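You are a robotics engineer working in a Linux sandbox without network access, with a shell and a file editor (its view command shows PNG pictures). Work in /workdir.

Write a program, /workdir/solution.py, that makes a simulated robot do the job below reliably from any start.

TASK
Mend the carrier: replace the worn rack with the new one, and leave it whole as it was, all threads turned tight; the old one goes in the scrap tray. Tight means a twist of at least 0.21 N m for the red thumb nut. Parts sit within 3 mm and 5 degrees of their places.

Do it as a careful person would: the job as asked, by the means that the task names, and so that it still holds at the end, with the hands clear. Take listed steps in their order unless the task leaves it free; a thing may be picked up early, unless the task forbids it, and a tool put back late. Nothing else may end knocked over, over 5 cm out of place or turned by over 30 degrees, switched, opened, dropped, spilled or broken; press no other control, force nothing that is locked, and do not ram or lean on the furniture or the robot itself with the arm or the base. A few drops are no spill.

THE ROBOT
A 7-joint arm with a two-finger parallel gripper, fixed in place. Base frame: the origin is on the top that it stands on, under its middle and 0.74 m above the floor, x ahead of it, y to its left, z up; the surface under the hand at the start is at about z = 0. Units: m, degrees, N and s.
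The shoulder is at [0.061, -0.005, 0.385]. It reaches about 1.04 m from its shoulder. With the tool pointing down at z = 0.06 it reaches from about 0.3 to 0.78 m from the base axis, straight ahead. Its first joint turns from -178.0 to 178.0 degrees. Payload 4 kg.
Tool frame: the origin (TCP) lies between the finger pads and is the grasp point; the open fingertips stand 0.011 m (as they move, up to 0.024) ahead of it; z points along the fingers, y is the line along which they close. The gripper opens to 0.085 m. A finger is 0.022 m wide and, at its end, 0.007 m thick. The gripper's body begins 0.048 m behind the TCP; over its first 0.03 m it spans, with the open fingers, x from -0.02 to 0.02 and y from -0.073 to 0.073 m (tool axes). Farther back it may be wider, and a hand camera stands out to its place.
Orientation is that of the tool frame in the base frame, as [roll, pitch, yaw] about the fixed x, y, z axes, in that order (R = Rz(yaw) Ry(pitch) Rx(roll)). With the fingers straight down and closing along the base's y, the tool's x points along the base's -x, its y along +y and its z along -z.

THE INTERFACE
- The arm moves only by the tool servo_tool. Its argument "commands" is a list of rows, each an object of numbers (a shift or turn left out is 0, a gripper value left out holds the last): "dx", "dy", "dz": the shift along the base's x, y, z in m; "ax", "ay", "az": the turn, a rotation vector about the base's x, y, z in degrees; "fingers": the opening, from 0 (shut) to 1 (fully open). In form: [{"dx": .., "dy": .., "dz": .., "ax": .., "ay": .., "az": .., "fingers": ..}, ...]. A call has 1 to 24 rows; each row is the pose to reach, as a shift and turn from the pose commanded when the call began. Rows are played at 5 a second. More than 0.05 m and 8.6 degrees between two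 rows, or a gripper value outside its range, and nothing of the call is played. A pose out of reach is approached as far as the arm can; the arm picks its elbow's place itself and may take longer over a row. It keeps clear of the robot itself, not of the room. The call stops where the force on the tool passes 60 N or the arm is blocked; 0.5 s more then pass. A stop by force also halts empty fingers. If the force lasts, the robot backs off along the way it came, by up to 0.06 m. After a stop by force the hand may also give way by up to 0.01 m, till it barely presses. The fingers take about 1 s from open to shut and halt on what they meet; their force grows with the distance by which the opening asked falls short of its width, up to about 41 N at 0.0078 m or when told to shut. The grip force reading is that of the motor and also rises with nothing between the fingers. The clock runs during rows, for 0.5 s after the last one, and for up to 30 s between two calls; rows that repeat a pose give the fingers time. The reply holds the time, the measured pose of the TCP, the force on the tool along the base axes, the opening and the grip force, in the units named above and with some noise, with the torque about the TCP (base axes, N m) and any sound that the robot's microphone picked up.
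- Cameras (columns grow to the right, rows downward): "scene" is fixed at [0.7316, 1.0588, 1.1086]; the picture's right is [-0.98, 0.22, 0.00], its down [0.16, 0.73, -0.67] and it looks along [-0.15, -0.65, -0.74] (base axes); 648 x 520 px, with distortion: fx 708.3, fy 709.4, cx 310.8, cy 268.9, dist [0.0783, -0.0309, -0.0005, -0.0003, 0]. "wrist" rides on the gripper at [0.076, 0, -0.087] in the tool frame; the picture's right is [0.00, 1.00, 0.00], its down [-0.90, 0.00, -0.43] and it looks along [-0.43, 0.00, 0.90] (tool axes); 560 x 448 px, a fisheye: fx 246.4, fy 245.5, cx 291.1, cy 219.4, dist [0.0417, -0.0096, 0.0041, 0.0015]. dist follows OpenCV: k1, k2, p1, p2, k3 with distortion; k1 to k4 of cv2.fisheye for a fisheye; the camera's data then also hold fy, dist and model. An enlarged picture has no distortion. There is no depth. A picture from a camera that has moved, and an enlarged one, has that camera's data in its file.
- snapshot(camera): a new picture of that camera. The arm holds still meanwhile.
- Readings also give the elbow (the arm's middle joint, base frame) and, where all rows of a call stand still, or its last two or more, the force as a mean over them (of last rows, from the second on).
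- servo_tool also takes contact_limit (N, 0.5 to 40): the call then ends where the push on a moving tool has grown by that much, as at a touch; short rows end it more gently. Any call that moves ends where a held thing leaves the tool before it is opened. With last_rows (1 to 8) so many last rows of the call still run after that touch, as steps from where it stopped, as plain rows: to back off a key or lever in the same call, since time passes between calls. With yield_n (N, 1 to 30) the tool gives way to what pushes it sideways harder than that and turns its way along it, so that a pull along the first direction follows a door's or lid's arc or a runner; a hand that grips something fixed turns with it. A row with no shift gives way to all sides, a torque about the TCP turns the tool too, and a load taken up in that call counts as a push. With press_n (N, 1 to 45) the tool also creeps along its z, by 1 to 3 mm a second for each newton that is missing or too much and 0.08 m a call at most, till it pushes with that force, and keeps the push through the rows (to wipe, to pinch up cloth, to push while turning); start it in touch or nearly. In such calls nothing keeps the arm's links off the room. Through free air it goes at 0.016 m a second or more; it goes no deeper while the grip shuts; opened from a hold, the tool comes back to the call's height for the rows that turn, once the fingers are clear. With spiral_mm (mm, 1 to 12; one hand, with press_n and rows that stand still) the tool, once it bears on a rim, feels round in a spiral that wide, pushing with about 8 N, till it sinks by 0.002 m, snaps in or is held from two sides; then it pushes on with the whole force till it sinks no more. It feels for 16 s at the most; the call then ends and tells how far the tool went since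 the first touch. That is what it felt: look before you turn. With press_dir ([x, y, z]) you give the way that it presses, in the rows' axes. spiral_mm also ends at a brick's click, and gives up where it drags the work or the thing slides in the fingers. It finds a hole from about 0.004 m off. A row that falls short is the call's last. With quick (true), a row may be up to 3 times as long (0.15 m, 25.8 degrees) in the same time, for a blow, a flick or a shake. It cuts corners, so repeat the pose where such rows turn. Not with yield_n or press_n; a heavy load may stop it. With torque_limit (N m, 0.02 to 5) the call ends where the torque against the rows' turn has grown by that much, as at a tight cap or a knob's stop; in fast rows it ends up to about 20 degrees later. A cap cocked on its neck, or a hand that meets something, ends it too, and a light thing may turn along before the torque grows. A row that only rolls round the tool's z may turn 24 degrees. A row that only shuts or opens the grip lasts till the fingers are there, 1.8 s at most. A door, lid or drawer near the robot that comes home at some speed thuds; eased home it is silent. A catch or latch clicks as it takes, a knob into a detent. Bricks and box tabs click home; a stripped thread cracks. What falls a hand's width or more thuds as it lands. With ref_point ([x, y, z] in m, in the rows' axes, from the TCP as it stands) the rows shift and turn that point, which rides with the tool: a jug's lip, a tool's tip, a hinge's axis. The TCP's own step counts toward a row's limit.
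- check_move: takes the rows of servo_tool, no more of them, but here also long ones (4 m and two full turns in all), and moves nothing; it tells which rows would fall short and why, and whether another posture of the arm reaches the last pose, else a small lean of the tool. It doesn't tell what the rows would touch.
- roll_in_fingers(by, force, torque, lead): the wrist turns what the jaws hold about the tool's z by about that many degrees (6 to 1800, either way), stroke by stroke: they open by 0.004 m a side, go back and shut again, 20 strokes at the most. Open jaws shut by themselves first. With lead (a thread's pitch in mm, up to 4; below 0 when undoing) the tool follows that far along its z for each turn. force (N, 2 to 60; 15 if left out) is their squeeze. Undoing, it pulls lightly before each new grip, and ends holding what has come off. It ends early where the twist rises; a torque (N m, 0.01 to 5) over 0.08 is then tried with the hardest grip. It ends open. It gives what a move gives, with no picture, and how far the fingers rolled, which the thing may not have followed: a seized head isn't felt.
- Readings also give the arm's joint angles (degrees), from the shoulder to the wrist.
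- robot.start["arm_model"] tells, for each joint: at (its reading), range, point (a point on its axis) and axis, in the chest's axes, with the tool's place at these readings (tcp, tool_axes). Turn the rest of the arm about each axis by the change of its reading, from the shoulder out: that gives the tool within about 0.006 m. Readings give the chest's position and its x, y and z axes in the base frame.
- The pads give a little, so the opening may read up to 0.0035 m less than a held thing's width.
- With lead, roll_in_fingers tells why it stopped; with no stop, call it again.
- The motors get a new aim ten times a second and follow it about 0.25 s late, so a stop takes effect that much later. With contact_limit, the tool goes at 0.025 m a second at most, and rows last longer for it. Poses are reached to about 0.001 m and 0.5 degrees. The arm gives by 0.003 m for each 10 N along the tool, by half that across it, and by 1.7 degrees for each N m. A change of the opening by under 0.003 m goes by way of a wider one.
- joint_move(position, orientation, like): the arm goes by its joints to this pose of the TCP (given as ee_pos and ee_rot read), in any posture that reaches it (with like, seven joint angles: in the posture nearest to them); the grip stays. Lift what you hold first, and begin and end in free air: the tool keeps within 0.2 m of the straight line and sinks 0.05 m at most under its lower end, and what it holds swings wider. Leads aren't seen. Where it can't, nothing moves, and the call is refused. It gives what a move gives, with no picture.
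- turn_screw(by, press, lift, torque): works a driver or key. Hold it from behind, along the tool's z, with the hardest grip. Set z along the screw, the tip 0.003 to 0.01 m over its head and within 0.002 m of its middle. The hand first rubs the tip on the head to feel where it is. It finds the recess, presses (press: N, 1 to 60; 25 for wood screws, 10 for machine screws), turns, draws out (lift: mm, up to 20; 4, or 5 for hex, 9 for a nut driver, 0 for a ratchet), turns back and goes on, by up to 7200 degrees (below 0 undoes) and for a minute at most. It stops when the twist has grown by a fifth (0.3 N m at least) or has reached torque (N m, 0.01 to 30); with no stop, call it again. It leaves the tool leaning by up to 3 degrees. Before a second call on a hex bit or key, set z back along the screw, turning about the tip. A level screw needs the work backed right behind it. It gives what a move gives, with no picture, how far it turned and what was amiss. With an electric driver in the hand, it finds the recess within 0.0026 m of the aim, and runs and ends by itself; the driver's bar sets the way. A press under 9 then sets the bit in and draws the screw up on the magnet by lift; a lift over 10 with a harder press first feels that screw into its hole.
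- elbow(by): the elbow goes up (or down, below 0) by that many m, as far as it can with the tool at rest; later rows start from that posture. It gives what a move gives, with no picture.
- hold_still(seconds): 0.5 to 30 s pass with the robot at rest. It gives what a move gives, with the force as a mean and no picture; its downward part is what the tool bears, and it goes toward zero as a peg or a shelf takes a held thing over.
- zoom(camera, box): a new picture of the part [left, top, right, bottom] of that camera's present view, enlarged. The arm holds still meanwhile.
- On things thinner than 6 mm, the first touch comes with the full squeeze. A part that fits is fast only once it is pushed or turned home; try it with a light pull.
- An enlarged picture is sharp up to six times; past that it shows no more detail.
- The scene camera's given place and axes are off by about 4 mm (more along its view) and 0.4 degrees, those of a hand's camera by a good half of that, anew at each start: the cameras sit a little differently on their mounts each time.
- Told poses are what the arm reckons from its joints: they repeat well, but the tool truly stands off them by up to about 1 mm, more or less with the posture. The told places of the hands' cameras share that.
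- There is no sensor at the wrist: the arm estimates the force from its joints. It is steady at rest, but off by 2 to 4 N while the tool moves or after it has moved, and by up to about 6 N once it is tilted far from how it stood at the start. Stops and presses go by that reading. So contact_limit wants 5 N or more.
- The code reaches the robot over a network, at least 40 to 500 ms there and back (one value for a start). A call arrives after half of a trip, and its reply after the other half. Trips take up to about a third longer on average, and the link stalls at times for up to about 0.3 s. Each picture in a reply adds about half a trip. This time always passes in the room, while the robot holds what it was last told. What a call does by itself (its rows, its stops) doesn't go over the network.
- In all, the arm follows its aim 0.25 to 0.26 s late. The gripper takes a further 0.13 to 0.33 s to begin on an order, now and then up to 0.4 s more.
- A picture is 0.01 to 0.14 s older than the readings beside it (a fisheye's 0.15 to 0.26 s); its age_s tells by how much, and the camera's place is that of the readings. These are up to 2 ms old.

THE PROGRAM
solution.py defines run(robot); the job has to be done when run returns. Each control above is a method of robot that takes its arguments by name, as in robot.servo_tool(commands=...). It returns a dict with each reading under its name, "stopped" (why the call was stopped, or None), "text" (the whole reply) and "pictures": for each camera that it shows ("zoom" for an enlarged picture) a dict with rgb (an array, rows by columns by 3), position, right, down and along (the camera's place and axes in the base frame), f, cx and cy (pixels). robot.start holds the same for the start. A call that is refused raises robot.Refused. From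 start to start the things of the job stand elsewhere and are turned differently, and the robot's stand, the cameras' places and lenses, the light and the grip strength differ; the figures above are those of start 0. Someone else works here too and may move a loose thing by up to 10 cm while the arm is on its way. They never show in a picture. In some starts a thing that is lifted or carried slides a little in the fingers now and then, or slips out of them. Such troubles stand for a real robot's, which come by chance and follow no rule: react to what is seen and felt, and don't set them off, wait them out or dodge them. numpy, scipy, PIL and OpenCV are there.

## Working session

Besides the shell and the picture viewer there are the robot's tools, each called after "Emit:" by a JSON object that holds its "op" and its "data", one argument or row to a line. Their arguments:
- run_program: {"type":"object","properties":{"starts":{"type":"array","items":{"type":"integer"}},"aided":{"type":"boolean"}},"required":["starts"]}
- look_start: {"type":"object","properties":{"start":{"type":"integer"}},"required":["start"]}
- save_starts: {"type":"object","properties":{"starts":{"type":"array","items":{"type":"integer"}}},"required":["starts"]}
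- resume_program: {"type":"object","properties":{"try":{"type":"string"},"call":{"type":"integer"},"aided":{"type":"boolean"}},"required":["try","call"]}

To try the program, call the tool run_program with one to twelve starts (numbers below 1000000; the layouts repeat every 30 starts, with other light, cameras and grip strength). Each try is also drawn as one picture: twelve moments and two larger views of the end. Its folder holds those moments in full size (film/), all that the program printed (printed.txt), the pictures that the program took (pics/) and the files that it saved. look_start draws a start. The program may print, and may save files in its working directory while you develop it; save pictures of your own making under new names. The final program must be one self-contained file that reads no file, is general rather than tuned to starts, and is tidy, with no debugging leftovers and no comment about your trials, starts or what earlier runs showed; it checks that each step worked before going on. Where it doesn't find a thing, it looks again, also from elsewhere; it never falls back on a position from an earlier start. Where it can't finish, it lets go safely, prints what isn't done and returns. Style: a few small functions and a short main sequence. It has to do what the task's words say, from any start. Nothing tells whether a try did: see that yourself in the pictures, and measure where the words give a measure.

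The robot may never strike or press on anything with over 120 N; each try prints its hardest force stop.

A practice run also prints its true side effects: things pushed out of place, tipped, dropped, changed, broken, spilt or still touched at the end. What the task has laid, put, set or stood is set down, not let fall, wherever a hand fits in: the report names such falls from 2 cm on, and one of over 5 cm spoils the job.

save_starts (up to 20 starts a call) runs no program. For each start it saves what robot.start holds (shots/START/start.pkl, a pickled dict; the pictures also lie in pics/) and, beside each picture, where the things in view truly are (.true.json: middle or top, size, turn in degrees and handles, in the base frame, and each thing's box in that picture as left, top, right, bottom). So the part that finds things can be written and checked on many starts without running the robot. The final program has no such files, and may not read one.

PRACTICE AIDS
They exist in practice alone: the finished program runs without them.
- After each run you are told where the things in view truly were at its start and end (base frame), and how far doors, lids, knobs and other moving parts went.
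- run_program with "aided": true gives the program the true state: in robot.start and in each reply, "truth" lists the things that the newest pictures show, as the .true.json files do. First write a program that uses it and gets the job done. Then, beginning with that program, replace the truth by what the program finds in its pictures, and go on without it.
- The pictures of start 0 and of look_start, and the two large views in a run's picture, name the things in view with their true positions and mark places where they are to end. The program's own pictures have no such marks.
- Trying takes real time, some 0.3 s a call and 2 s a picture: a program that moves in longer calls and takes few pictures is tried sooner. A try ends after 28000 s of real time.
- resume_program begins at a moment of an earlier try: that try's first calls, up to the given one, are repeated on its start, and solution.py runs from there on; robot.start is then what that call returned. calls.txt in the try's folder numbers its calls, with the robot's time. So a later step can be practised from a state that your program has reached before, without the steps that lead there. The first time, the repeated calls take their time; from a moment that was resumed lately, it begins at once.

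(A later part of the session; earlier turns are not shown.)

View /workdir/dev/a.png

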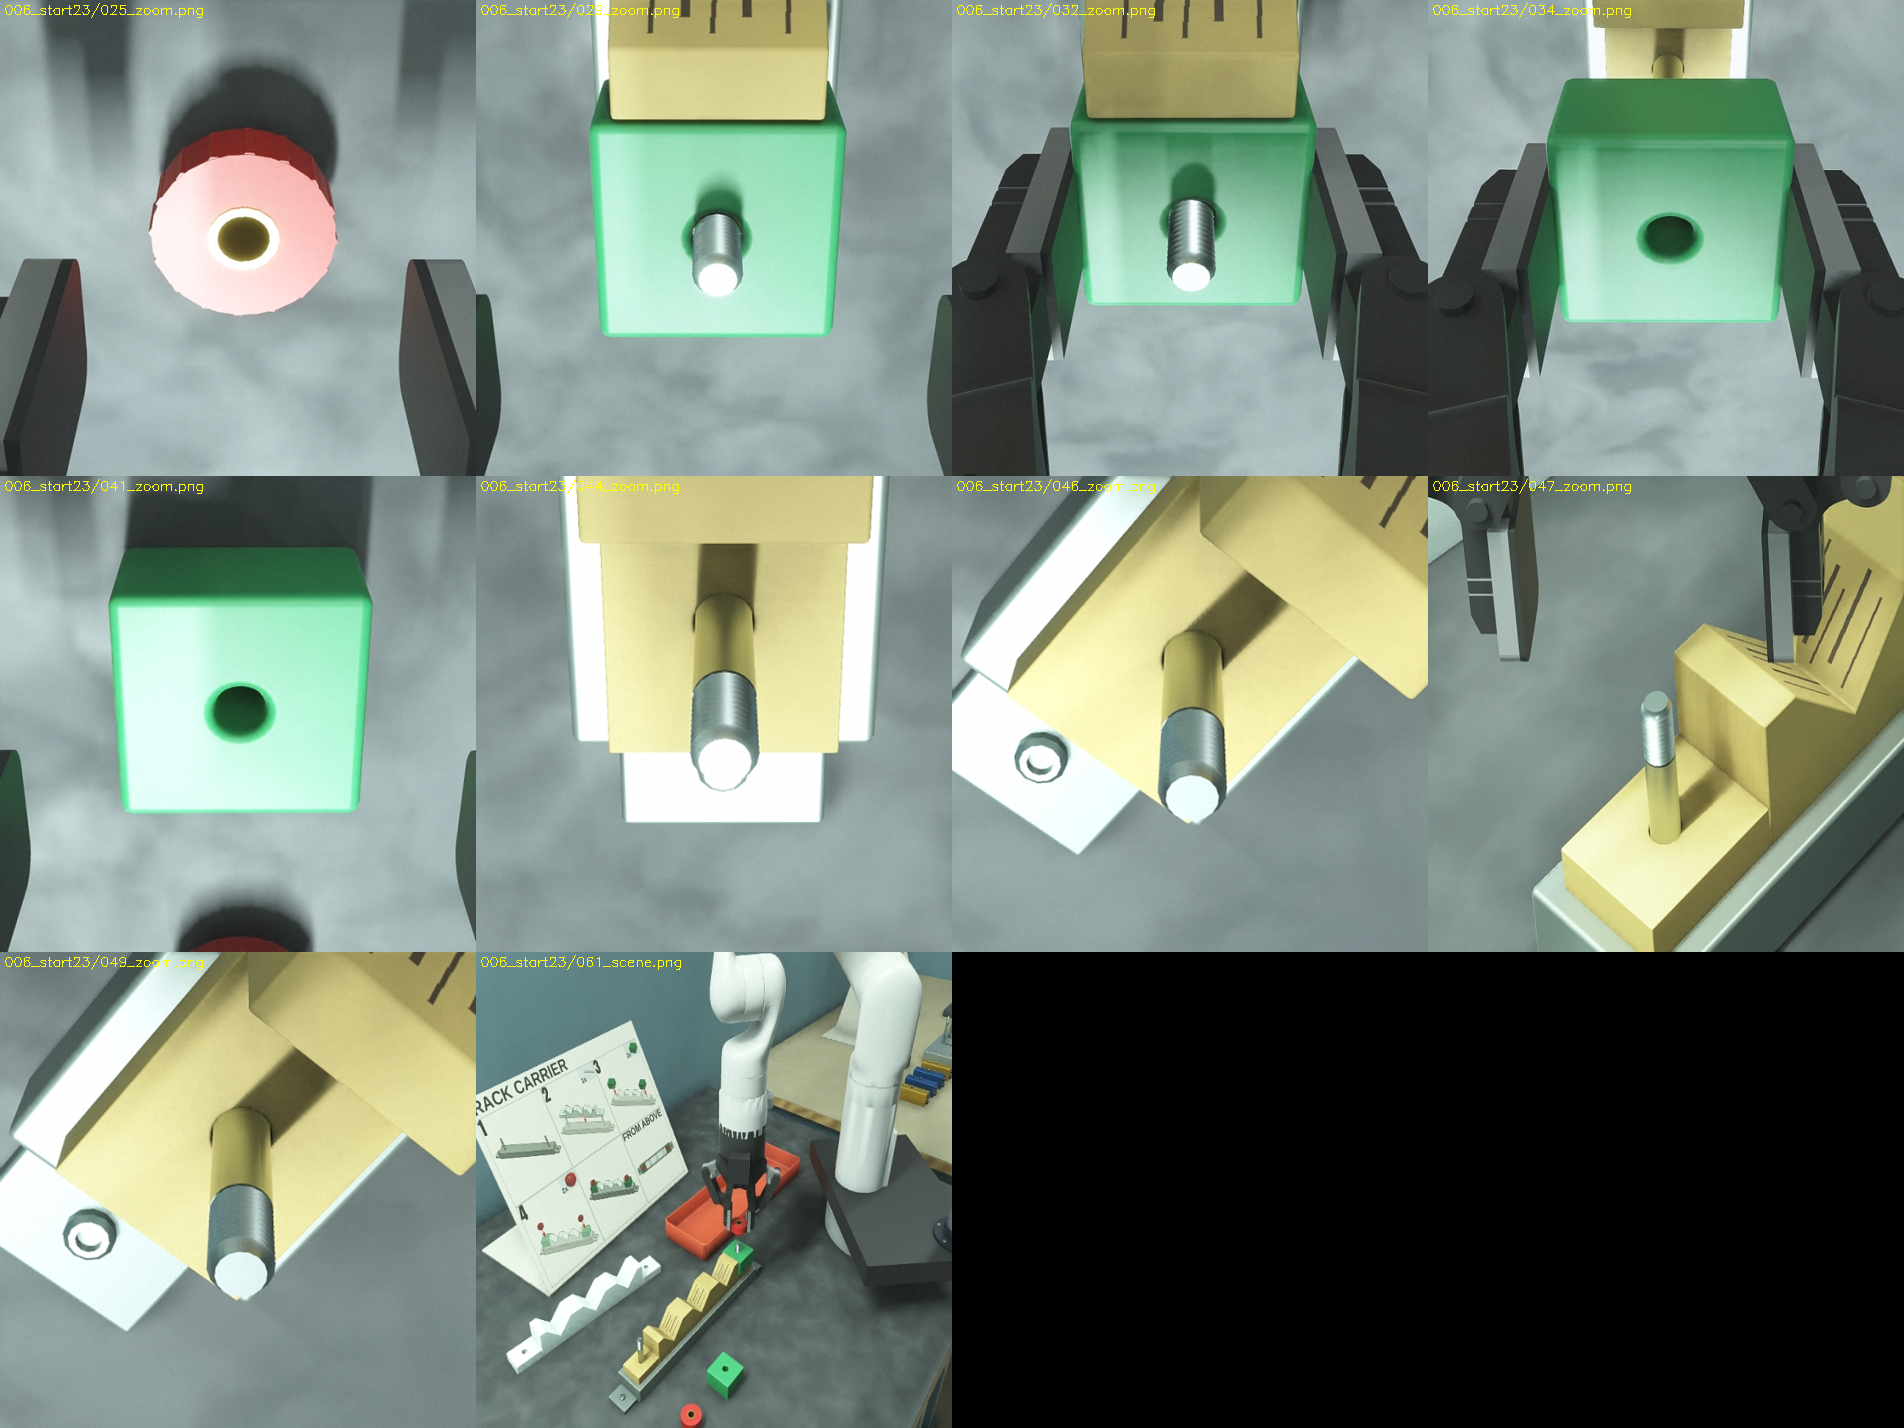

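```bash
cd /workdir; grep -o 'stopped in row.*' runs/006_start23/printed.txt | head -1;  grep -o 'out of reach.*' runs/006_start23/printed.txt | head -1; cat > dev/cam.py <<'E'
import numpy as np, cv2, json, pickle
np.set_printoptions(precision=4,suppress=True,linewidth=160)
def load(png):
    c=json.load(open(png[:-4]+'.json')); c['rgb']=cv2.imread(png)[:,:,::-1].copy()
    for k in ('position','right','down','along'): c[k]=np.array(c[k])
    return c
def proj(c,P):
    v=(np.asarray(P,float)-c['position'])@np.array([c['right'],c['down'],c['along']]).T
    x,y,z=v[...,0],v[...,1],v[...,2]
    d=c.get('dist')
    if c.get('model')=='fisheye':
        r=np.hypot(x,y)+1e-12; t=np.arctan2(r,z); k=t*(1+d[0]*t**2+d[1]*t**4+d[2]*t**6+d[3]*t**8)/r; x,y=x*k,y*k
    else:
        x,y=x/z,y/z
        if d is not None:
            r=x*x+y*y; k=1+d[0]*r+d[1]*r*r+d[4]*r**3
            x,y=x*k+2*d[2]*x*y+d[3]*(r+2*x*x),y*k+d[2]*(r+2*y*y)+2*d[3]*x*y
    return np.stack([c['cx']+c['f']*x,c['cy']+c.get('fy',c['f'])*y],-1)
def plan(c,z,x0,x1,y0,y1,res):
    X,Y=np.meshgrid(np.arange(x0,x1,res),np.arange(y1,y0,-res))
    uv=proj(c,np.stack([X,Y,np.full_like(X,z)],-1)).astype(np.float32)
    return cv2.remap(c['rgb'],uv[...,0],uv[...,1],cv2.INTER_LINEAR)
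E
cat > dev/t.py <<'E'
import sys; sys.path.insert(0,'dev')
from cam import *
from scipy.optimize import least_squares
def tri(obs):
    cs=[(load(f'shots/{s}/pics/000_scene.png'),np.array(uv)) for s,uv in obs]
    r=least_squares(lambda p:np.concatenate([proj(c,p)-uv for c,uv in cs]),[0,0,.1]); return r.x,np.abs(r.fun).max()
print('mast foot',tri([(0,(601,210)),(1,(1144-648,186)),(4,(1183-648,657-520)),(7,(753-648,135)),(10,(730-648,717-520)),(18,(114,217))]))
print('corner A',tri([(0,(461,134)),(1,(1011-648,126)),(4,(1013-648,605-520)),(5,(1769-1296,662-520)),(9,(535,709-520))]))
print('corner B',tri([(0,(527,243)),(1,(1081-648,221)),(4,(1121-648,706-520)),(5,(1806-1296,791-520)),(6,(484,283)),(10,(799-648,722-520)),(18,(170,238))]))
print('corner C',tri([(0,(627,228)),(1,(1167-648,199)),(4,(1212-648,666-520)),(5,(1933-1296,792-520))]))
ims=[]
for s in (0,5,18,10):
    c=load(f'shots/{s}/pics/000_scene.png')
    im=plan(c,0.0,-0.4,1.2,-0.6,0.9,0.0025)[:,:,::-1].copy()
    for g in np.arange(-0.6,1.21,0.2):
        u=int((g+0.4)/0.0025); v=int((0.9-g)/0.0025)
        cv2.line(im,(u,0),(u,600),(0,255,255),1); cv2.line(im,(0,v),(640,v),(0,255,255),1)
        cv2.putText(im,f'{g:.1f}',(u,12),0,.4,(0,0,255)); cv2.putText(im,f'{g:.1f}',(0,v),0,.4,(0,0,255))
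    ims.append(im)
cv2.imwrite('dev/a.png',np.vstack([np.hstack(ims[:2]),np.hstack(ims[2:])]))
E
python3 dev/t.py
```

```text
stopped in row 5: the force on the tool changed by as much as was asked; the commanded pose now lies on the row's line, as far along as the tool got {'stopped': "stopped in row 5: the force on the tool changed by as much as was asked; the commanded pose now lies on the row's line, as far along as the tool got"}
out of reach, approached as far as the arm can: row 6 (row 6: joint 7 at its end (1 is at the shoulder); short by 0.0 m and 6.0 degrees) {'stopped': None}
mast foot (array([-0.0737,  0.1481,  0.1026]), np.float64(38.29621381367892))
corner A (array([ 0.1255, -0.1299,  0.1042]), np.float64(5.395097231347506))
corner B (array([0.1226, 0.2228, 0.1137]), np.float64(13.744052983230262))
corner C (array([-0.0981,  0.2076,  0.0917]), np.float64(4.723518303990488))
```

View /workdir/dev/a.png

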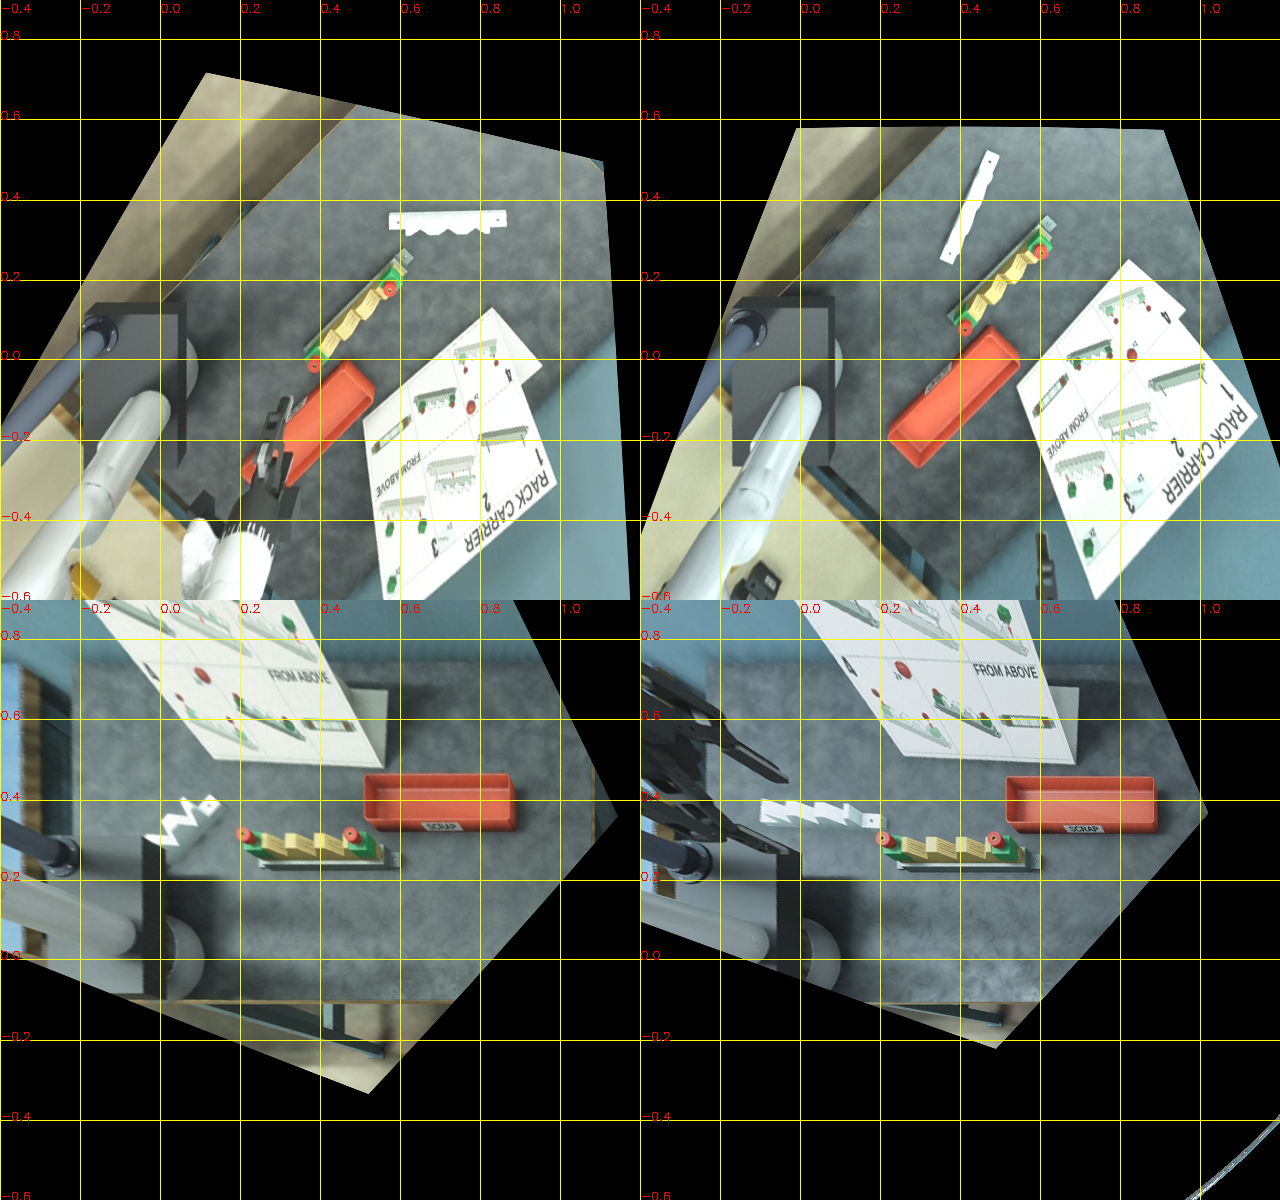

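```bash
cd /workdir; cat > dev/base.py <<'E'
import numpy as np, pickle, cv2
from scipy.spatial.transform import Rotation as Rot
np.set_printoptions(precision=4,suppress=True,linewidth=160)
K=['dx','dy','dz','ax','ay','az']
def down(psi):
    c,s=np.cos(np.radians(psi)),np.sin(np.radians(psi))
    return np.array([[c,s,0],[s,-c,0],[0,0,-1.]])
def wrap(a,p=360): return (a+p/2)%p-p/2
def brief(r):
    skip=('elbow','chest','joints allow')
    return ' | '.join(l for l in r['text'].split('\n') if not l.startswith(skip)).replace('ee_','').replace('joint angles','q')
def truth(r,name):
    return [t for t in r['truth'] if t['name']==name]
class Arm:
    def __init__(s,robot):
        s.r=robot; s.last=robot.start; s.sync()
    def sync(s): s.cp,s.cR=s.p,s.R
    def take(s,r,tag=''):
        if 'ee_pos' in r: s.last=r
        if tag: print('##',tag,brief(r))
        return r
    @property
    def p(s): return np.array(s.last['ee_pos'])
    @property
    def R(s): return Rot.from_euler('xyz',s.last['ee_rot'],degrees=True).as_matrix()
    def play(s,poses,tag='',**kw):
        rows=[]
        for p,R,f in poses:
            row=dict(zip(K,map(float,np.r_[p-s.cp,Rot.from_matrix(R@s.cR.T).as_rotvec(degrees=True)])))
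            if f is not None: row['fingers']=min(1,f/0.085)
            rows.append(row)
        r=s.take(s.r.servo_tool(commands=rows,**kw),tag)
        s.cp,s.cR=poses[-1][:2]
        if r['stopped'] or 'out of reach' in r['text']: s.sync()
        return r
    def go(s,p,R=None,step=0.04,turn=8,fingers=None,tag='',hold=0,**kw):
        p=np.array(p,float); R=s.cR if R is None else R
        a=Rot.from_matrix(R@s.cR.T).as_rotvec(degrees=True)
        az=lambda q:np.degrees(np.arctan2(q[1],q[0]-0.06))
        j=s.last['joint angles'][6]+a[2]-(az(p)-az(s.cp))
        if abs(j)>180 and abs(a[2])>30: a=a*(1-360/np.linalg.norm(a))
        n=max(1,int(np.ceil(max(np.linalg.norm(p-s.cp)/step,np.linalg.norm(a)/turn))))
        poses=[(s.cp+(p-s.cp)*(i+1)/n,Rot.from_rotvec(a*(i+1)/n,degrees=True).as_matrix()@s.cR,fingers) for i in range(n)]
        poses+=poses[-1:]*hold
        for k in range(0,len(poses),24):
            r=s.play(poses[k:k+24],tag,**kw)
            if r['stopped']: break
        return r
    def grip(s,w,tag=''):
        return s.play([(s.cp,s.cR,w)],tag)
    def zoom_at(s,p,half=60):
        R=s.R; c=s.p+R@np.array([0.076,0,-0.087]); w=s.r.start['pictures']['wrist'] if 'wrist' in s.r.start['pictures'] else None
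        if w is None: w=s.r.start['pictures']['wrist']=s.r.snapshot(camera='wrist')['pictures']['wrist']
        v=np.array(p)-c
        x,y,z=v@R@np.array([0,1,0]),v@R@np.array([-0.9026,0,-0.4305]),v@R@np.array([-0.4305,0,0.9026])
        uv=cv2.fisheye.distortPoints(np.array([[[x/z,y/z]]]),np.array([[w['f'],0,w['cx']],[0,w['fy'],w['cy']],[0,0,1]]),w['dist'])[0,0]
        box=[uv[0]-half,uv[1]-half*.8,uv[0]+half,uv[1]+half*.8]
        try: return s.r.zoom(camera='wrist',box=[float(b) for b in box])
        except s.r.Refused as e: print('refused',box,e)
E
cat dev/base.py > solution.py; cat >> solution.py <<'E'
def stroke(A,xy,z0,z1,a0,a1,tag,**kw):
    A.grip(0.042)
    n=max(1,int(np.ceil(abs(a0-A.psi)/23.5)))
    P=[(A.cp,down(A.psi+(a0-A.psi)*(i+1)/n),None) for i in range(n)]
    P+=[(np.r_[xy,z0],down(a0),None),(np.r_[xy,z0],down(a0),0)]
    A.play(P,tag+' back')
    n=int(np.ceil(abs(a1-a0)/23.5))
    r=A.play([(np.r_[xy,z0+(z1-z0)*(i+1)/n],down(a0+(a1-a0)*(i+1)/n),None) for i in range(n)],tag,**kw)
    A.psi=a1
    return r
def run(robot):
    A=Arm(robot)
    T=robot.start['truth']
    nuts=[np.array(t['centre']) for t in truth(robot.start,'red thumb nut')]
    n=min(nuts,key=lambda p:np.hypot(p[0],p[1]))[:2]
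    az=np.degrees(np.arctan2(n[1],n[0]-0.06))
    A.go([*A.p[:2],0.36])
    A.go([0.42,0.2,0.36],down(30),tag='survey')
    A.take(robot.elbow(by=0.2),'elbow')
    robot.snapshot(camera='wrist')
    A.go([*n,0.11],down(az),tag='over',hold=2)
    for d,z in [(0,0.11),(-100,0.11),(100,0.11),(100,0.2),(0,0.2)]:
        A.go([*n,z],down(az+d),tag='cal',hold=2,turn=8)
        A.zoom_at([*n,0.074],45)
    A.go([*n,0.11],down(az),fingers=0.042)
    A.go([*n,0.0855],tag='down',step=0.01,hold=2)
    A.psi=az; z=0.0855; lead=0.00125*280/360
    for k in range(10):
        r=stroke(A,n,z,z,az-140,az+140,f'undo{k}')
        z+=lead
        if k>=6:
            r=A.go([*n,z+0.003],hold=3,tag='pull')
            if r['mean force'][2]>-4: break
            A.go([*n,z])
    A.go([*n,z+0.02],tag='up',step=0.01)
    A.zoom_at([*n,0.09],50)
    A.go([*n,0.1],tag='low',step=0.01)
    A.go([*n,0.09],tag='touch',step=0.002,contact_limit=5)
    A.go(A.cp-[0,0,0.001],tag='press',hold=3)
    z=A.cp[2]
    r=A.play([(np.r_[n,z],down(az+140-280*(i+1)/12),None) for i in range(12)],'start')
    A.psi=az-140
    for k in range(6):
        z-=lead
        r=stroke(A,n,z,z-lead,az+140,az-140,f'do{k}') if k==5 else stroke(A,n,z,z,az+140,az-140,f'do{k}')
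        print(truth(A.zoom_at([*n,0.08],50),'red thumb nut')) if k in (0,5) else None
    for k in range(3):
        r=A.take(robot.roll_in_fingers(by=720,lead=1.25,torque=0.3),'roll'); A.sync()
        if r['stopped']: break
    A.zoom_at([*n,0.08],50)
E
```

```text
(no output)
```

Emit:
{"op": "run_program", "data": {
  "starts": [11,7],
  "aided": true
}}

```text
start 11: the program ran to its end; ended at 241 s after 74 calls; force stops 0; side effects: none; picture: runs/007_start11/film.png
truly, at the start (base frame, m): rack middle [0.667, 0.345, 0.018], turned 60.0 degrees; green end block middle [0.486, 0.21, 0.046], turned -135.0 degrees; green end block middle [0.313, 0.037, 0.046], turned -135.0 degrees; red thumb nut middle [0.486, 0.21, 0.066], turned -135.0 degrees; red thumb nut middle [0.313, 0.037, 0.066], turned -135.0 degrees; worn rack middle [0.4, 0.124, 0.04], turned -135.0 degrees; mend scrap top [0.283, -0.17, 0.004], turned -135.0 degrees; leaflet middle [0.648, -0.053, 0.133], turned -133.0 degrees; scrap tray middle [0.283, -0.17, 0.018], turned -135.0 degrees
truly, at the end (base frame, m): rack middle [0.667, 0.345, 0.018], turned 60.0 degrees; green end block middle [0.486, 0.21, 0.046], turned -135.0 degrees; green end block middle [0.313, 0.037, 0.046], turned -135.0 degrees; red thumb nut middle [0.486, 0.21, 0.066], turned -135.0 degrees; red thumb nut middle [0.313, 0.037, 0.066], turned -69.0 degrees; worn rack middle [0.4, 0.124, 0.04], turned -135.0 degrees; mend scrap top [0.283, -0.17, 0.004], turned -135.0 degrees; scrap tray middle [0.283, -0.17, 0.018], turned -135.0 degrees; leaflet middle [0.648, -0.053, 0.133], turned -133.0 degrees
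 -65.4, -4.1, -75.2]
## do2 back time: 173.3 | pos: [0.3127, 0.0374, 0.0892] | rot: [179.9, 0.0, 148.3] | ft_force: [1.2, 2.1, 0.7] | torque: [0.15, 0.05, -0.02] | opening: 0.0299 | finger_force: 39.2 | q: [14.5, 38.8, 8.5, 142.9, 75.1, -5.6, 65.4]
## do2 time: 177.0 | pos: [0.3126, 0.0365, 0.0881] | rot: [-179.8, 0.0, -132.1] | ft_force: [3.5, -3.7, 0.9] | torque: [0.02, 0.24, 0.01] | opening: 0.0299 | finger_force: 38.9 | q: [3.7, 39.3, -6.0, 142.7, -64.0, -4.4, -76.5]
## do3 back time: 183.7 | pos: [0.3124, 0.0376, 0.0882] | rot: [179.9, -0.1, 148.3] | ft_force: [0.7, 2.2, 1.1] | torque: [0.05, -0.04, 0.03] | opening: 0.0293 | finger_force: 38.8 | q: [15.5, 39.1, 9.9, 143.0, 75.7, -6.6, 65.0]
## do3 time: 187.3 | pos: [0.3125, 0.0366, 0.0872] | rot: [-179.8, 0.0, -132.2] | ft_force: [2.7, -2.3, 0.4] | torque: [0.0, 0.08, 0.05] | opening: 0.0293 | finger_force: 38.9 | q: [2.9, 39.6, -6.9, 142.8, -62.8, -5.1, -77.7]
## do4 back time: 194.5 | pos: [0.3125, 0.0377, 0.0869] | rot: [179.7, -0.1, 148.3] | ft_force: [-0.5, 0.7, 0.9] | torque: [0.04, -0.06, -0.05] | opening: 0.0279 | finger_force: 38.9 | q: [15.8, 39.4, 10.6, 143.1, 72.6, -7.3, 68.3]
## do4 time: 198.2 | pos: [0.3127, 0.0363, 0.0859] | rot: [179.7, 0.0, -132.2] | ft_force: [0.9, -3.8, 0.4] | torque: [0.15, -0.04, 0.04] | opening: 0.0275 | finger_force: 38.8 | q: [2.5, 39.9, -6.9, 142.5, -65.1, -4.7, -75.0]
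## do5 back time: 205.2 | pos: [0.3128, 0.0373, 0.086] | rot: [179.8, 0.0, 148.3] | ft_force: [0.1, 2.7, 0.7] | torque: [0.08, -0.01, -0.05] | opening: 0.0293 | finger_force: 38.4 | q: [17.0, 39.7, 12.2, 143.1, 73.7, -8.3, 67.3]
## do5 time: 208.9 | pos: [0.3129, 0.0366, 0.0847] | rot: [-179.7, 0.0, -132.0] | ft_force: [2.0, -1.9, 1.2] | torque: [0.14, -0.07, 0.03] | opening: 0.0288 | finger_force: 38.4 | q: [1.7, 40.3, -8.8, 142.7, -63.4, -6.5, -77.1]
[{'name': 'red thumb nut', 'centre': [0.486, 0.21, 0.066], 'size': [0.03, 0.03, 0.016], 'yaw': -135.0, 'tilt': 0, 'foot_top_z': [0.058, 0.074]}, {'name': 'red thumb nut', 'centre': [0.313, 0.037, 0.067], 'size': [0.03, 0.03, 0.016], 'yaw': 152.0, 'tilt': 0, 'foot_top_z': [0.059, 0.075]}]
## roll time: 240.1 | pos: [0.3139, 0.0378, 0.0841] | rot: [-179.8, -0.4, -136.0] | ft_force: [-0.6, 0.2, 0.6] | mean force: [-0.35, 0.67, 1.06] | torque: [0.12, -0.03, -0.07] | opening: 0.0425 | finger_force: 0.0 | q: [4.4, 40.2, -5.7, 142.2, -63.8, -4.6, -81.0] | fingers rolled: 230.0 | strokes: 4 | stopped: the twist at the wrist rose to the torque asked for

start 7: the program crashed; ended at 124 s after 52 calls; force stops 0; side effects: none; picture: runs/007_start7/film.png
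truly, at the start (base frame, m): rack middle [0.102, 0.431, 0.018], turned -79.0 degrees; green end block middle [0.308, 0.245, 0.046], turned 0.0 degrees; green end block middle [0.553, 0.245, 0.046], turned 0.0 degrees; red thumb nut middle [0.308, 0.245, 0.066], turned 0.0 degrees; red thumb nut middle [0.553, 0.245, 0.066], turned 0.0 degrees; worn rack middle [0.43, 0.245, 0.04], turned 0.0 degrees; mend scrap top [0.72, 0.37, 0.004], turned 0.0 degrees
truly, at the end (base frame, m): rack middle [0.102, 0.431, 0.018], turned -79.0 degrees; green end block middle [0.308, 0.245, 0.046], turned 0.0 degrees; green end block middle [0.553, 0.245, 0.046], turned 0.0 degrees; red thumb nut middle [0.308, 0.245, 0.072], turned -15.0 degrees; red thumb nut middle [0.553, 0.245, 0.066], turned 0.0 degrees; worn rack middle [0.43, 0.245, 0.04], turned 0.0 degrees; mend scrap top [0.72, 0.37, 0.004], turned 0.0 degrees; leaflet middle [0.491, 0.547, 0.133], turned -3.0 degrees; scrap tray middle [0.72, 0.37, 0.018], turned 0.0 degrees
 35.3 | q: [11.6, 50.3, -47.9, 124.2, 67.2, 38.1, 75.9] | stopped in row 6: the force on the tool changed by as much as was asked; the commanded pose now lies on the row's line, as far along as the tool got
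## press time: 109.5 | pos: [0.3079, 0.2449, 0.1046] | rot: [179.9, -0.1, -175.4] | ft_force: [1.0, -1.0, 3.9] | mean force: [0.97, -1.25, 4.03] | torque: [0.14, 0.07, 0.12] | opening: 0.0 | finger_force: 35.4 | q: [11.6, 50.3, -47.9, 124.2, 67.2, 38.1, 75.8]
## start time: 113.3 | pos: [0.3085, 0.2449, 0.1037] | rot: [-179.9, 0.2, -95.7] | ft_force: [1.7, 0.2, 3.0] | torque: [-0.1, 0.31, 0.04] | opening: 0.0 | finger_force: 34.0 | q: [63.5, 40.3, 26.5, 126.4, -47.4, 23.2, -93.5]
## do0 back time: 120.5 | pos: [0.308, 0.2451, 0.1039] | rot: [-180.0, 0.1, -175.4] | ft_force: [0.5, -3.3, 6.8] | torque: [0.33, 0.2, 0.03] | opening: 0.0 | finger_force: 33.6 | q: [12.7, 49.5, -46.2, 124.3, 66.5, 36.8, 76.2]
## do0 time: 122.2 | pos: [0.3087, 0.2454, 0.1036] | rot: [179.9, 0.0, 125.3] | ft_force: [0.8, -0.3, 0.7] | torque: [0.15, 0.11, 0.01] | opening: 0.0 | finger_force: 31.8 | q: [28.8, 40.9, -21.6, 124.8, 41.4, 21.3, 40.6] | stopped in row 4: the held thing left the tool; the commanded pose is now the measured one
[{'name': 'red thumb nut', 'centre': [0.308, 0.245, 0.072], 'size': [0.03, 0.03, 0.016], 'yaw': -15.0, 'tilt': 0, 'foot_top_z': [0.064, 0.08]}, {'name': 'red thumb nut', 'centre': [0.553, 0.245, 0.066], 'size': [0.03, 0.03, 0.016], 'yaw': 0.0, 'tilt': 0, 'foot_top_z': [0.058, 0.074]}]
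Traceback (most recent call last):
  File "solution.py", line 104, in run
    r=stroke(A,n,z,z-lead,az+140,az-140,f'do{k}') if k==5 else stroke(A,n,z,z,az+140,az-140,f'do{k}')
                                                               ~~~~~~^^^^^^^^^^^^^^^^^^^^^^^^^^^^^^^^
  File "solution.py", line 65, in stroke
    A.play(P,tag+' back')
    ~~~~~~^^^^^^^^^^^^^^^
  File "solution.py", line 32, in play
    r=s.take(s.r.servo_tool(commands=rows,**kw),tag)
             ~~~~~~~~~~~~~~^^^^^^^^^^^^^^^^^^^^
Refused: row 1 steps farther than a row can; nothing moved
```

```bash
cd /workdir; ls runs
```

```text
003_start23
004_start23
005_start23
006_start23
007_start11
007_start7
```

```bash
cd /workdir; cat > dev/lg.sh <<'E'
grep '##' $1/printed.txt | sed -e 's/ft_force/F/; s/finger_force/ff/; s/opening/op/; s/mean force/MF/; s/torque/T/; s/time: //; s/, /,/g; s/ | /|/g; s/## //; s/: /:/g' | cut -c1-${2:-250}
E
sh dev/lg.sh runs/007_start11 | sed -n '1,12p;20,36p'; echo; sh dev/lg.sh runs/007_start7 | sed -n '9,30p'
```

```text
survey 7.2|pos:[0.4319,0.1632,0.3597]|rot:[179.8,0.1,7.0]|F:[-0.5,0.5,0.4]|T:[0.08,-0.17,-0.08]|op:0.0851|ff:0.0|q:[23.8,16.1,0.2,96.3,0.1,67.8,-16.7]
survey 8.8|pos:[0.4202,0.2003,0.3596]|rot:[179.8,0.1,29.9]|F:[-0.5,-0.7,0.5]|T:[0.34,-0.14,0.07]|op:0.0851|ff:0.1|q:[25.1,16.9,-5.2,95.3,1.9,67.9,-0.9]
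elbow 10.1|pos:[0.4201,0.2,0.3603]|rot:[179.9,0.0,29.7]|F:[0.1,-0.5,0.7]|T:[0.24,0.0,0.09]|op:0.0851|ff:0.0|q:[25.0,16.9,-5.2,95.3,1.8,67.9,-0.9]|out of reach,approached as far as the arm can:row 1
over 13.9|pos:[0.3125,0.037,0.1105]|rot:[-180.0,0.1,8.3]|F:[-0.5,0.4,1.4]|MF:[-0.3,0.35,0.56]|T:[0.01,-0.02,-0.12]|op:0.0851|ff:0.0|q:[8.0,34.0,0.0,142.3,-0.3,3.9,0.6]
cal 15.6|pos:[0.3127,0.0371,0.1106]|rot:[-180.0,0.1,8.4]|F:[-0.8,0.2,1.3]|MF:[-0.69,0.22,1.48]|T:[0.06,-0.09,-0.08]|op:0.0851|ff:0.0|q:[8.1,34.0,0.0,142.2,-0.3,3.9,0.6]
cal 20.5|pos:[0.3134,0.0371,0.1101]|rot:[-179.7,0.1,-91.5]|F:[0.6,-0.6,1.1]|MF:[0.28,-0.19,0.97]|T:[0.15,0.11,-0.09]|op:0.0851|ff:0.0|q:[12.8,34.0,6.4,142.7,-49.4,4.8,-49.7]
cal 27.2|pos:[0.3133,0.0369,0.1099]|rot:[179.9,-0.1,100.6]|F:[-0.3,0.3,0.7]|T:[-0.09,-0.17,-0.01]|op:0.0851|ff:0.0|q:[3.0,34.5,-6.5,142.1,45.3,5.0,47.1]
cal 28.8|pos:[0.3133,0.0369,0.1099]|rot:[179.9,-0.1,108.5]|F:[-0.1,0.0,0.1]|MF:[-0.02,-0.08,0.25]|T:[0.16,-0.06,0.08]|op:0.0851|ff:0.1|q:[2.4,34.6,-7.4,142.0,49.0,5.5,51.1]
cal 31.6|pos:[0.3132,0.0369,0.1997]|rot:[179.9,-0.1,108.4]|F:[-0.3,0.6,0.7]|MF:[-0.42,0.43,1.22]|T:[0.05,0.08,-0.02]|op:0.0851|ff:0.0|q:[-22.3,20.1,-37.3,136.5,24.9,29.5,73.2]
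cal 36.4|pos:[0.313,0.037,0.2001]|rot:[-179.7,0.0,8.4]|F:[-0.3,0.4,1.3]|MF:[-0.2,0.34,0.75]|T:[0.0,-0.06,-0.13]|op:0.0851|ff:0.0|q:[-0.2,16.1,-9.5,137.2,5.2,27.0,-5.1]
down 41.2|pos:[0.3134,0.0371,0.0853]|rot:[179.8,-0.1,8.4]|F:[0.5,-0.4,0.1]|MF:[0.05,-0.18,0.06]|T:[0.25,0.06,0.08]|op:0.0425|ff:0.0|q:[9.0,39.6,1.0,142.8,10.8,-2.5,-10.6]
undo0 back 46.6|pos:[0.3134,0.037,0.0855]|rot:[179.7,0.0,-131.5]|F:[-0.3,1.0,1.0]|MF:[0.16,0.71,1.35]|T:[-0.14,0.14,0.07]|op:0.0299|ff:39.2|q:[3.7,39.9,-5.5,142.4,-59.6,-3.9,-79.9]
undo4 back 89.2|pos:[0.3133,0.0375,0.0896]|rot:[-179.7,-0.1,-131.7]|F:[0.6,-0.4,2.2]|T:[-0.05,-0.05,-0.04]|op:0.0299|ff:38.5|q:[6.0,38.8,-3.4,142.6,-58.4,-2.8,-82.0]
undo4 93.0|pos:[0.3137,0.0369,0.0904]|rot:[179.9,-0.2,148.8]|F:[0.5,0.2,5.5]|T:[0.09,0.11,-0.1]|op:0.0299|ff:38.6|q:[20.4,39.1,17.0,142.8,87.1,-10.9,54.7]
undo5 back 101.0|pos:[0.3132,0.0369,0.0903]|rot:[-180.0,0.0,-131.7]|F:[-0.4,0.7,1.3]|T:[-0.02,-0.04,-0.02]|op:0.0297|ff:38.5|q:[6.0,38.6,-2.7,142.6,-53.9,-2.1,-86.0]
undo5 104.8|pos:[0.3132,0.0372,0.0911]|rot:[-180.0,-0.1,148.8]|F:[2.5,0.9,5.4]|T:[0.16,0.17,-0.11]|op:0.0297|ff:38.7|q:[22.4,39.2,19.4,143.0,88.0,-12.1,53.7]
undo6 back 112.8|pos:[0.3134,0.0373,0.0915]|rot:[179.9,-0.1,-132.0]|F:[0.1,0.3,1.7]|T:[0.04,0.06,-0.08]|op:0.0284|ff:38.6|q:[7.2,38.2,-1.2,142.5,-50.0,-0.9,-90.1]
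undo6 116.6|pos:[0.3132,0.037,0.0927]|rot:[179.8,0.1,148.7]|F:[1.6,0.5,4.7]|T:[0.05,0.17,-0.12]|op:0.0279|ff:38.7|q:[23.4,39.1,20.9,143.2,87.4,-13.1,54.4]
pull 118.4|pos:[0.3133,0.0371,0.0927]|rot:[-179.9,-0.1,148.5]|F:[-2.5,-0.6,-12.7]|MF:[-1.59,-0.62,-13.24]|T:[0.04,0.19,-0.08]|op:0.0279|ff:38.6|q:[23.0,39.0,20.1,142.9,90.3,-12.5,51.2]
undo7 back 126.7|pos:[0.3137,0.0374,0.0922]|rot:[180.0,-0.1,-131.8]|F:[-1.1,0.4,1.1]|MF:[-0.76,0.41,0.83]|T:[0.11,-0.07,-0.06]|op:0.0288|ff:39.0|q:[7.4,38.1,-1.0,142.5,-51.5,-0.8,-88.5]
undo7 130.5|pos:[0.3132,0.0369,0.093]|rot:[179.9,0.0,148.6]|F:[0.4,1.7,0.8]|T:[-0.13,0.04,-0.05]|op:0.0288|ff:39.0|q:[22.1,38.8,19.1,143.1,88.4,-11.9,53.2]
pull 132.5|pos:[0.3134,0.037,0.0969]|rot:[179.9,0.0,148.5]|F:[0.1,0.8,1.7]|MF:[0.67,0.56,1.21]|T:[0.14,0.13,-0.01]|op:0.0288|ff:38.9|q:[21.9,37.8,18.8,143.0,92.8,-11.5,48.7]
up 133.9|pos:[0.3135,0.0371,0.1135]|rot:[179.9,0.0,148.4]|F:[0.0,-0.4,0.3]|T:[0.09,0.03,-0.05]|op:0.0288|ff:39.1|q:[25.8,34.7,23.9,142.8,109.4,-14.2,32.6]
low 136.1|pos:[0.3134,0.037,0.1004]|rot:[179.9,0.0,148.4]|F:[-0.5,0.6,1.1]|T:[0.06,-0.07,0.15]|op:0.0288|ff:38.5|q:[20.0,36.8,16.1,142.9,98.2,-9.7,43.1]
touch 138.2|pos:[0.3138,0.0368,0.0928]|rot:[-180.0,0.0,148.4]|F:[1.2,0.5,2.5]|T:[0.08,-0.05,0.02]|op:0.0288|ff:38.6|q:[17.8,38.2,13.1,142.8,87.5,-8.1,53.6]|stopped in row 6:the force on the tool changed by as much as was asked; the commanded pose now
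press 140.0|pos:[0.3138,0.0368,0.0928]|rot:[179.9,0.0,148.5]|F:[1.5,0.6,7.1]|MF:[1.53,0.74,7.18]|T:[0.11,0.01,0.07]|op:0.0288|ff:38.4|q:[17.9,38.2,13.3,142.9,86.8,-8.2,54.3]
start 143.7|pos:[0.3133,0.0373,0.0918]|rot:[-179.9,0.2,-132.2]|F:[3.5,-0.2,2.2]|T:[0.04,-0.14,0.02]|op:0.0288|ff:38.4|q:[5.4,38.3,-3.5,142.8,-58.9,-2.5,-81.5]
do0 back 150.5|pos:[0.3126,0.0374,0.0909]|rot:[179.7,0.0,148.3]|F:[-0.1,1.2,0.1]|T:[0.08,-0.07,0.05]|op:0.0279|ff:39.2|q:[14.5,38.4,8.8,143.1,76.7,-5.8,64.1]
do0 154.1|pos:[0.3127,0.0364,0.0898]|rot:[-179.9,0.1,-132.2]|F:[2.9,-0.7,1.6]|T:[-0.13,0.26,-0.02]|op:0.0279|ff:38.5|q:[4.3,38.8,-4.9,142.7,-62.8,-3.5,-77.6]

cal 26.9|pos:[0.3082,0.2453,0.2]|rot:[-179.9,0.2,44.7]|F:[0.9,-1.3,-0.9]|MF:[0.91,-1.26,-1.21]|T:[0.17,0.02,0.05]|op:0.0852|ff:0.0|q:[25.4,26.7,-25.1,120.7,18.5,36.4,-18.6]
down 30.5|pos:[0.3082,0.2455,0.0858]|rot:[-179.9,0.0,44.6]|F:[-1.6,0.5,3.1]|MF:[-1.26,0.61,2.9]|T:[-0.03,-0.25,0.13]|op:0.0423|ff:0.1|q:[36.6,42.0,-10.7,125.3,28.7,14.9,-27.9]
undo0 back 34.6|pos:[0.3069,0.2452,0.0854]|rot:[-180.0,0.0,-95.2]|F:[-1.3,-0.8,1.9]|MF:[-0.46,-1.26,1.29]|T:[0.26,0.11,0.04]|op:0.0296|ff:43.1|q:[53.7,41.5,12.4,126.1,-32.4,15.5,-108.1]
undo0 38.6|pos:[0.308,0.2454,0.0867]|rot:[-179.9,0.0,-175.1]|F:[-2.0,-2.6,2.8]|T:[0.16,-0.11,0.02]|op:0.0296|ff:43.9|q:[8.0,58.3,-55.4,124.2,76.8,46.1,68.3]
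undo1 back 45.6|pos:[0.3071,0.2454,0.0861]|rot:[179.9,-0.1,-95.3]|F:[-3.3,1.5,1.4]|T:[0.15,0.07,0.06]|op:0.0287|ff:43.8|q:[59.3,42.3,20.2,126.2,-45.7,19.0,-95.2]
undo1 49.4|pos:[0.3073,0.2451,0.0875]|rot:[179.8,0.1,-175.4]|F:[-3.2,2.2,2.7]|T:[-0.19,-0.02,-0.06]|op:0.0281|ff:44.6|q:[11.7,53.6,-48.0,124.7,73.3,38.6,70.6]
undo2 back 56.6|pos:[0.307,0.2453,0.0873]|rot:[-180.0,0.0,-95.5]|F:[-1.6,-0.3,1.5]|T:[0.09,0.23,-0.01]|op:0.0292|ff:43.9|q:[61.1,42.5,22.7,126.3,-49.1,20.2,-92.2]
undo2 60.3|pos:[0.3068,0.2451,0.0885]|rot:[179.9,0.0,-174.9]|F:[-4.5,-0.6,3.6]|T:[0.09,-0.21,0.02]|op:0.0275|ff:43.6|q:[13.1,52.2,-45.8,124.7,71.5,36.6,72.5]
undo3 back 67.5|pos:[0.307,0.2453,0.0889]|rot:[179.9,0.1,-95.2]|F:[-2.1,1.8,1.4]|T:[0.11,0.16,0.08]|op:0.0292|ff:43.9|q:[60.8,42.1,22.5,126.4,-48.8,20.2,-91.9]
undo3 71.3|pos:[0.3059,0.2452,0.09]|rot:[179.9,-0.1,-175.2]|F:[-3.4,-0.6,7.2]|T:[-0.07,0.45,0.03]|op:0.0281|ff:43.5|q:[13.0,51.9,-45.9,124.7,70.8,36.6,72.7]
undo4 back 78.3|pos:[0.3072,0.2457,0.0898]|rot:[-180.0,0.0,-95.3]|F:[-1.7,0.5,-0.1]|T:[-0.02,0.13,0.06]|op:0.0292|ff:43.9|q:[61.4,42.1,23.1,126.4,-48.9,20.4,-92.1]
undo4 82.1|pos:[0.3079,0.2452,0.0911]|rot:[-179.9,0.2,-175.2]|F:[-1.2,0.9,4.7]|T:[-0.28,-0.03,-0.01]|op:0.0292|ff:44.3|q:[13.0,51.9,-46.1,124.5,70.9,37.0,72.7]
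undo5 back 88.4|pos:[0.3072,0.2451,0.0906]|rot:[179.7,-0.1,-95.2]|F:[-1.7,1.4,0.0]|T:[0.1,0.14,-0.01]|op:0.0299|ff:44.3|q:[61.4,42.1,23.5,126.1,-48.2,21.3,-92.5]
undo5 92.1|pos:[0.3079,0.2451,0.0918]|rot:[179.9,0.2,-175.2]|F:[-4.0,-1.0,2.1]|T:[0.1,-0.19,-0.1]|op:0.0299|ff:44.2|q:[12.7,51.8,-46.4,124.6,70.9,37.1,72.7]
undo6 back 99.0|pos:[0.3067,0.2447,0.0916]|rot:[-180.0,0.1,-95.2]|F:[-1.8,0.1,2.3]|T:[0.17,0.19,-0.08]|op:0.0296|ff:43.9|q:[61.3,41.7,23.2,126.6,-48.5,20.5,-92.2]
undo6 102.7|pos:[0.3073,0.2453,0.093]|rot:[-179.9,-0.1,-175.4]|F:[-1.4,1.2,4.7]|T:[-0.15,0.2,-0.13]|op:0.0296|ff:43.8|q:[12.9,51.6,-46.2,124.3,69.7,37.1,73.6]
pull 104.1|pos:[0.3074,0.2454,0.093]|rot:[-179.8,-0.2,-175.4]|F:[-1.1,2.2,-2.9]|MF:[-0.69,2.5,-3.26]|T:[-0.17,0.15,-0.13]|op:0.0296|ff:43.7|q:[12.8,51.7,-46.3,124.2,69.5,37.2,73.8]
up 105.2|pos:[0.3079,0.2454,0.1073]|rot:[179.6,-0.2,-175.4]|F:[-0.8,1.6,2.3]|T:[-0.14,0.05,-0.18]|op:0.0128|ff:5.5|q:[11.0,50.0,-48.5,124.2,66.6,38.2,76.4]
low 106.2|pos:[0.3081,0.2452,0.1129]|rot:[179.9,-0.1,-175.5]|F:[1.4,1.6,0.5]|T:[-0.12,0.2,0.1]|op:0.0|ff:35.5|q:[10.7,49.4,-49.3,124.0,65.4,39.1,77.2]|stopped in row 1:the held thing left the tool; the commanded pose is now the measured one
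touch 108.1|pos:[0.3079,0.2449,0.1047]|rot:[179.9,-0.1,-175.4]|F:[1.5,-1.2,1.8]|T:[0.23,0.06,0.13]|op:0.0|ff:35.3|q:[11.6,50.3,-47.9,124.2,67.2,38.1,75.9]|stopped in row 6:the force on the tool changed by as much as was asked; the commanded pose now 
press 109.5|pos:[0.3079,0.2449,0.1046]|rot:[179.9,-0.1,-175.4]|F:[1.0,-1.0,3.9]|MF:[0.97,-1.25,4.03]|T:[0.14,0.07,0.12]|op:0.0|ff:35.4|q:[11.6,50.3,-47.9,124.2,67.2,38.1,75.8]
start 113.3|pos:[0.3085,0.2449,0.1037]|rot:[-179.9,0.2,-95.7]|F:[1.7,0.2,3.0]|T:[-0.1,0.31,0.04]|op:0.0|ff:34.0|q:[63.5,40.3,26.5,126.4,-47.4,23.2,-93.5]
```

```bash
cd /workdir; tail -3 runs/007_start11/calls.txt; cat dev/base.py > solution.py; cat >> solution.py <<'E'
def run(robot):
    A=Arm(robot)
    n=np.array([0.3133,0.037])
    def st(): 
        r=A.zoom_at([*n,0.074],45)
        print('## nut',[ (t['yaw'],t['centre']) for t in truth(r,'red thumb nut') if t['centre'][0]<0.4])
    st()
    for T in (0.3,0.4,0.5,0.7,1.0,1.5,3):
        r=A.take(robot.roll_in_fingers(by=120,lead=1.25,torque=T),f'roll{T}'); A.sync()
        st()
E
```

```text
72 209.3 s zoom
73 240.1 s roll_in_fingers
74 240.7 s zoom
```

Emit:
{"op": "resume_program", "data": {
  "try": "007_start11",
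  "call": 73,
  "aided": true
}}

```text
start 11: the program ran to its end; ended at 363 s after 16 calls; force stops 0; side effects: none; picture: runs/008_start11/film.png
truly, at the start (base frame, m): rack middle [0.667, 0.345, 0.018], turned 60.0 degrees; green end block middle [0.486, 0.21, 0.046], turned -135.0 degrees; green end block middle [0.313, 0.037, 0.046], turned -135.0 degrees; red thumb nut middle [0.486, 0.21, 0.066], turned -135.0 degrees; red thumb nut middle [0.313, 0.037, 0.066], turned -135.0 degrees; worn rack middle [0.4, 0.124, 0.04], turned -135.0 degrees; mend scrap top [0.283, -0.17, 0.004], turned -135.0 degrees; leaflet middle [0.648, -0.053, 0.133], turned -133.0 degrees; scrap tray middle [0.283, -0.17, 0.018], turned -135.0 degrees
truly, at the end (base frame, m): rack middle [0.667, 0.345, 0.018], turned 60.0 degrees; green end block middle [0.486, 0.21, 0.046], turned -135.0 degrees; green end block middle [0.313, 0.037, 0.046], turned -135.0 degrees; red thumb nut middle [0.486, 0.21, 0.066], turned -135.0 degrees; red thumb nut middle [0.313, 0.037, 0.066], turned -100.0 degrees; worn rack middle [0.4, 0.124, 0.04], turned -135.0 degrees; mend scrap top [0.283, -0.17, 0.004], turned -135.0 degrees; scrap tray middle [0.283, -0.17, 0.018], turned -135.0 degrees; leaflet middle [0.648, -0.053, 0.133], turned -133.0 degrees
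.5] | torque: [0.13, -0.04, -0.1] | opening: 0.0416 | finger_force: 0.1 | q: [4.1, 40.2, -6.0, 142.1, -64.9, -4.6, -82.1] | fingers rolled: 1.0 | strokes: 2 | stopped: the twist at the wrist rose to the torque asked for
## nut [(-71.0, [0.313, 0.037, 0.066])]
## roll0.4 time: 267.7 | pos: [0.3146, 0.0381, 0.084] | rot: [-179.9, -0.4, -147.0] | ft_force: [-1.4, -0.7, 0.3] | mean force: [-1.0, -0.27, 0.79] | torque: [0.28, -0.19, 0.03] | opening: 0.0416 | finger_force: 0.0 | q: [3.4, 40.3, -6.9, 142.0, -69.0, -5.0, -86.8] | fingers rolled: 1.0 | strokes: 2 | stopped: the twist at the wrist rose to the torque asked for
## nut [(-80.0, [0.313, 0.037, 0.066])]
## roll0.5 time: 281.5 | pos: [0.3147, 0.038, 0.0839] | rot: [-179.9, -0.4, -154.9] | ft_force: [0.3, 0.7, 0.8] | mean force: [0.01, 0.55, 0.65] | torque: [0.06, 0.04, -0.05] | opening: 0.0416 | finger_force: 0.1 | q: [2.4, 40.4, -8.1, 141.9, -72.5, -5.7, -91.1] | fingers rolled: 1.0 | strokes: 2 | stopped: the twist at the wrist rose to the torque asked for
## nut [(-88.0, [0.313, 0.037, 0.066])]
## roll0.7 time: 305.5 | pos: [0.3132, 0.0373, 0.0834] | rot: [-179.7, -0.2, -168.0] | ft_force: [-0.7, 0.0, 0.6] | mean force: [-1.17, 0.2, 0.23] | torque: [0.0, -0.11, -0.08] | opening: 0.0416 | finger_force: 0.1 | q: [0.5, 40.8, -10.7, 142.2, -72.4, -7.7, -104.5] | fingers rolled: 67.0 | strokes: 3 | stopped: the twist at the wrist rose to the torque asked for
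## nut [(-98.0, [0.313, 0.037, 0.066])]
## roll1.0 time: 324.5 | pos: [0.313, 0.0372, 0.0827] | rot: [-179.7, -0.2, -166.8] | ft_force: [-0.4, 0.5, 0.5] | mean force: [-0.58, 0.64, 0.76] | torque: [-0.08, -0.23, 0.02] | opening: 0.0416 | finger_force: 0.2 | q: [0.8, 41.0, -10.3, 142.2, -70.3, -7.5, -105.3] | fingers rolled: 120.0 | strokes: 2
## nut [(-99.0, [0.313, 0.037, 0.066])]
## roll1.5 time: 343.3 | pos: [0.3132, 0.0372, 0.0824] | rot: [-179.9, -0.5, -166.2] | ft_force: [-1.6, -0.1, 1.5] | mean force: [-0.99, -0.3, 1.37] | torque: [0.0, -0.15, 0.07] | opening: 0.0416 | finger_force: 0.1 | q: [1.5, 40.9, -9.2, 142.0, -71.7, -6.5, -103.1] | fingers rolled: 120.0 | strokes: 2
## nut [(-99.0, [0.313, 0.037, 0.066])]
## roll3 time: 361.7 | pos: [0.3131, 0.0373, 0.082] | rot: [-179.8, -0.7, -165.2] | ft_force: [0.4, 0.9, 0.7] | mean force: [0.17, 0.6, 0.89] | torque: [-0.11, 0.19, -0.08] | opening: 0.0416 | finger_force: 0.0 | q: [2.5, 40.8, -7.9, 141.9, -71.7, -5.7, -102.2] | fingers rolled: 120.0 | strokes: 2
## nut [(-100.0, [0.313, 0.037, 0.066])]
```

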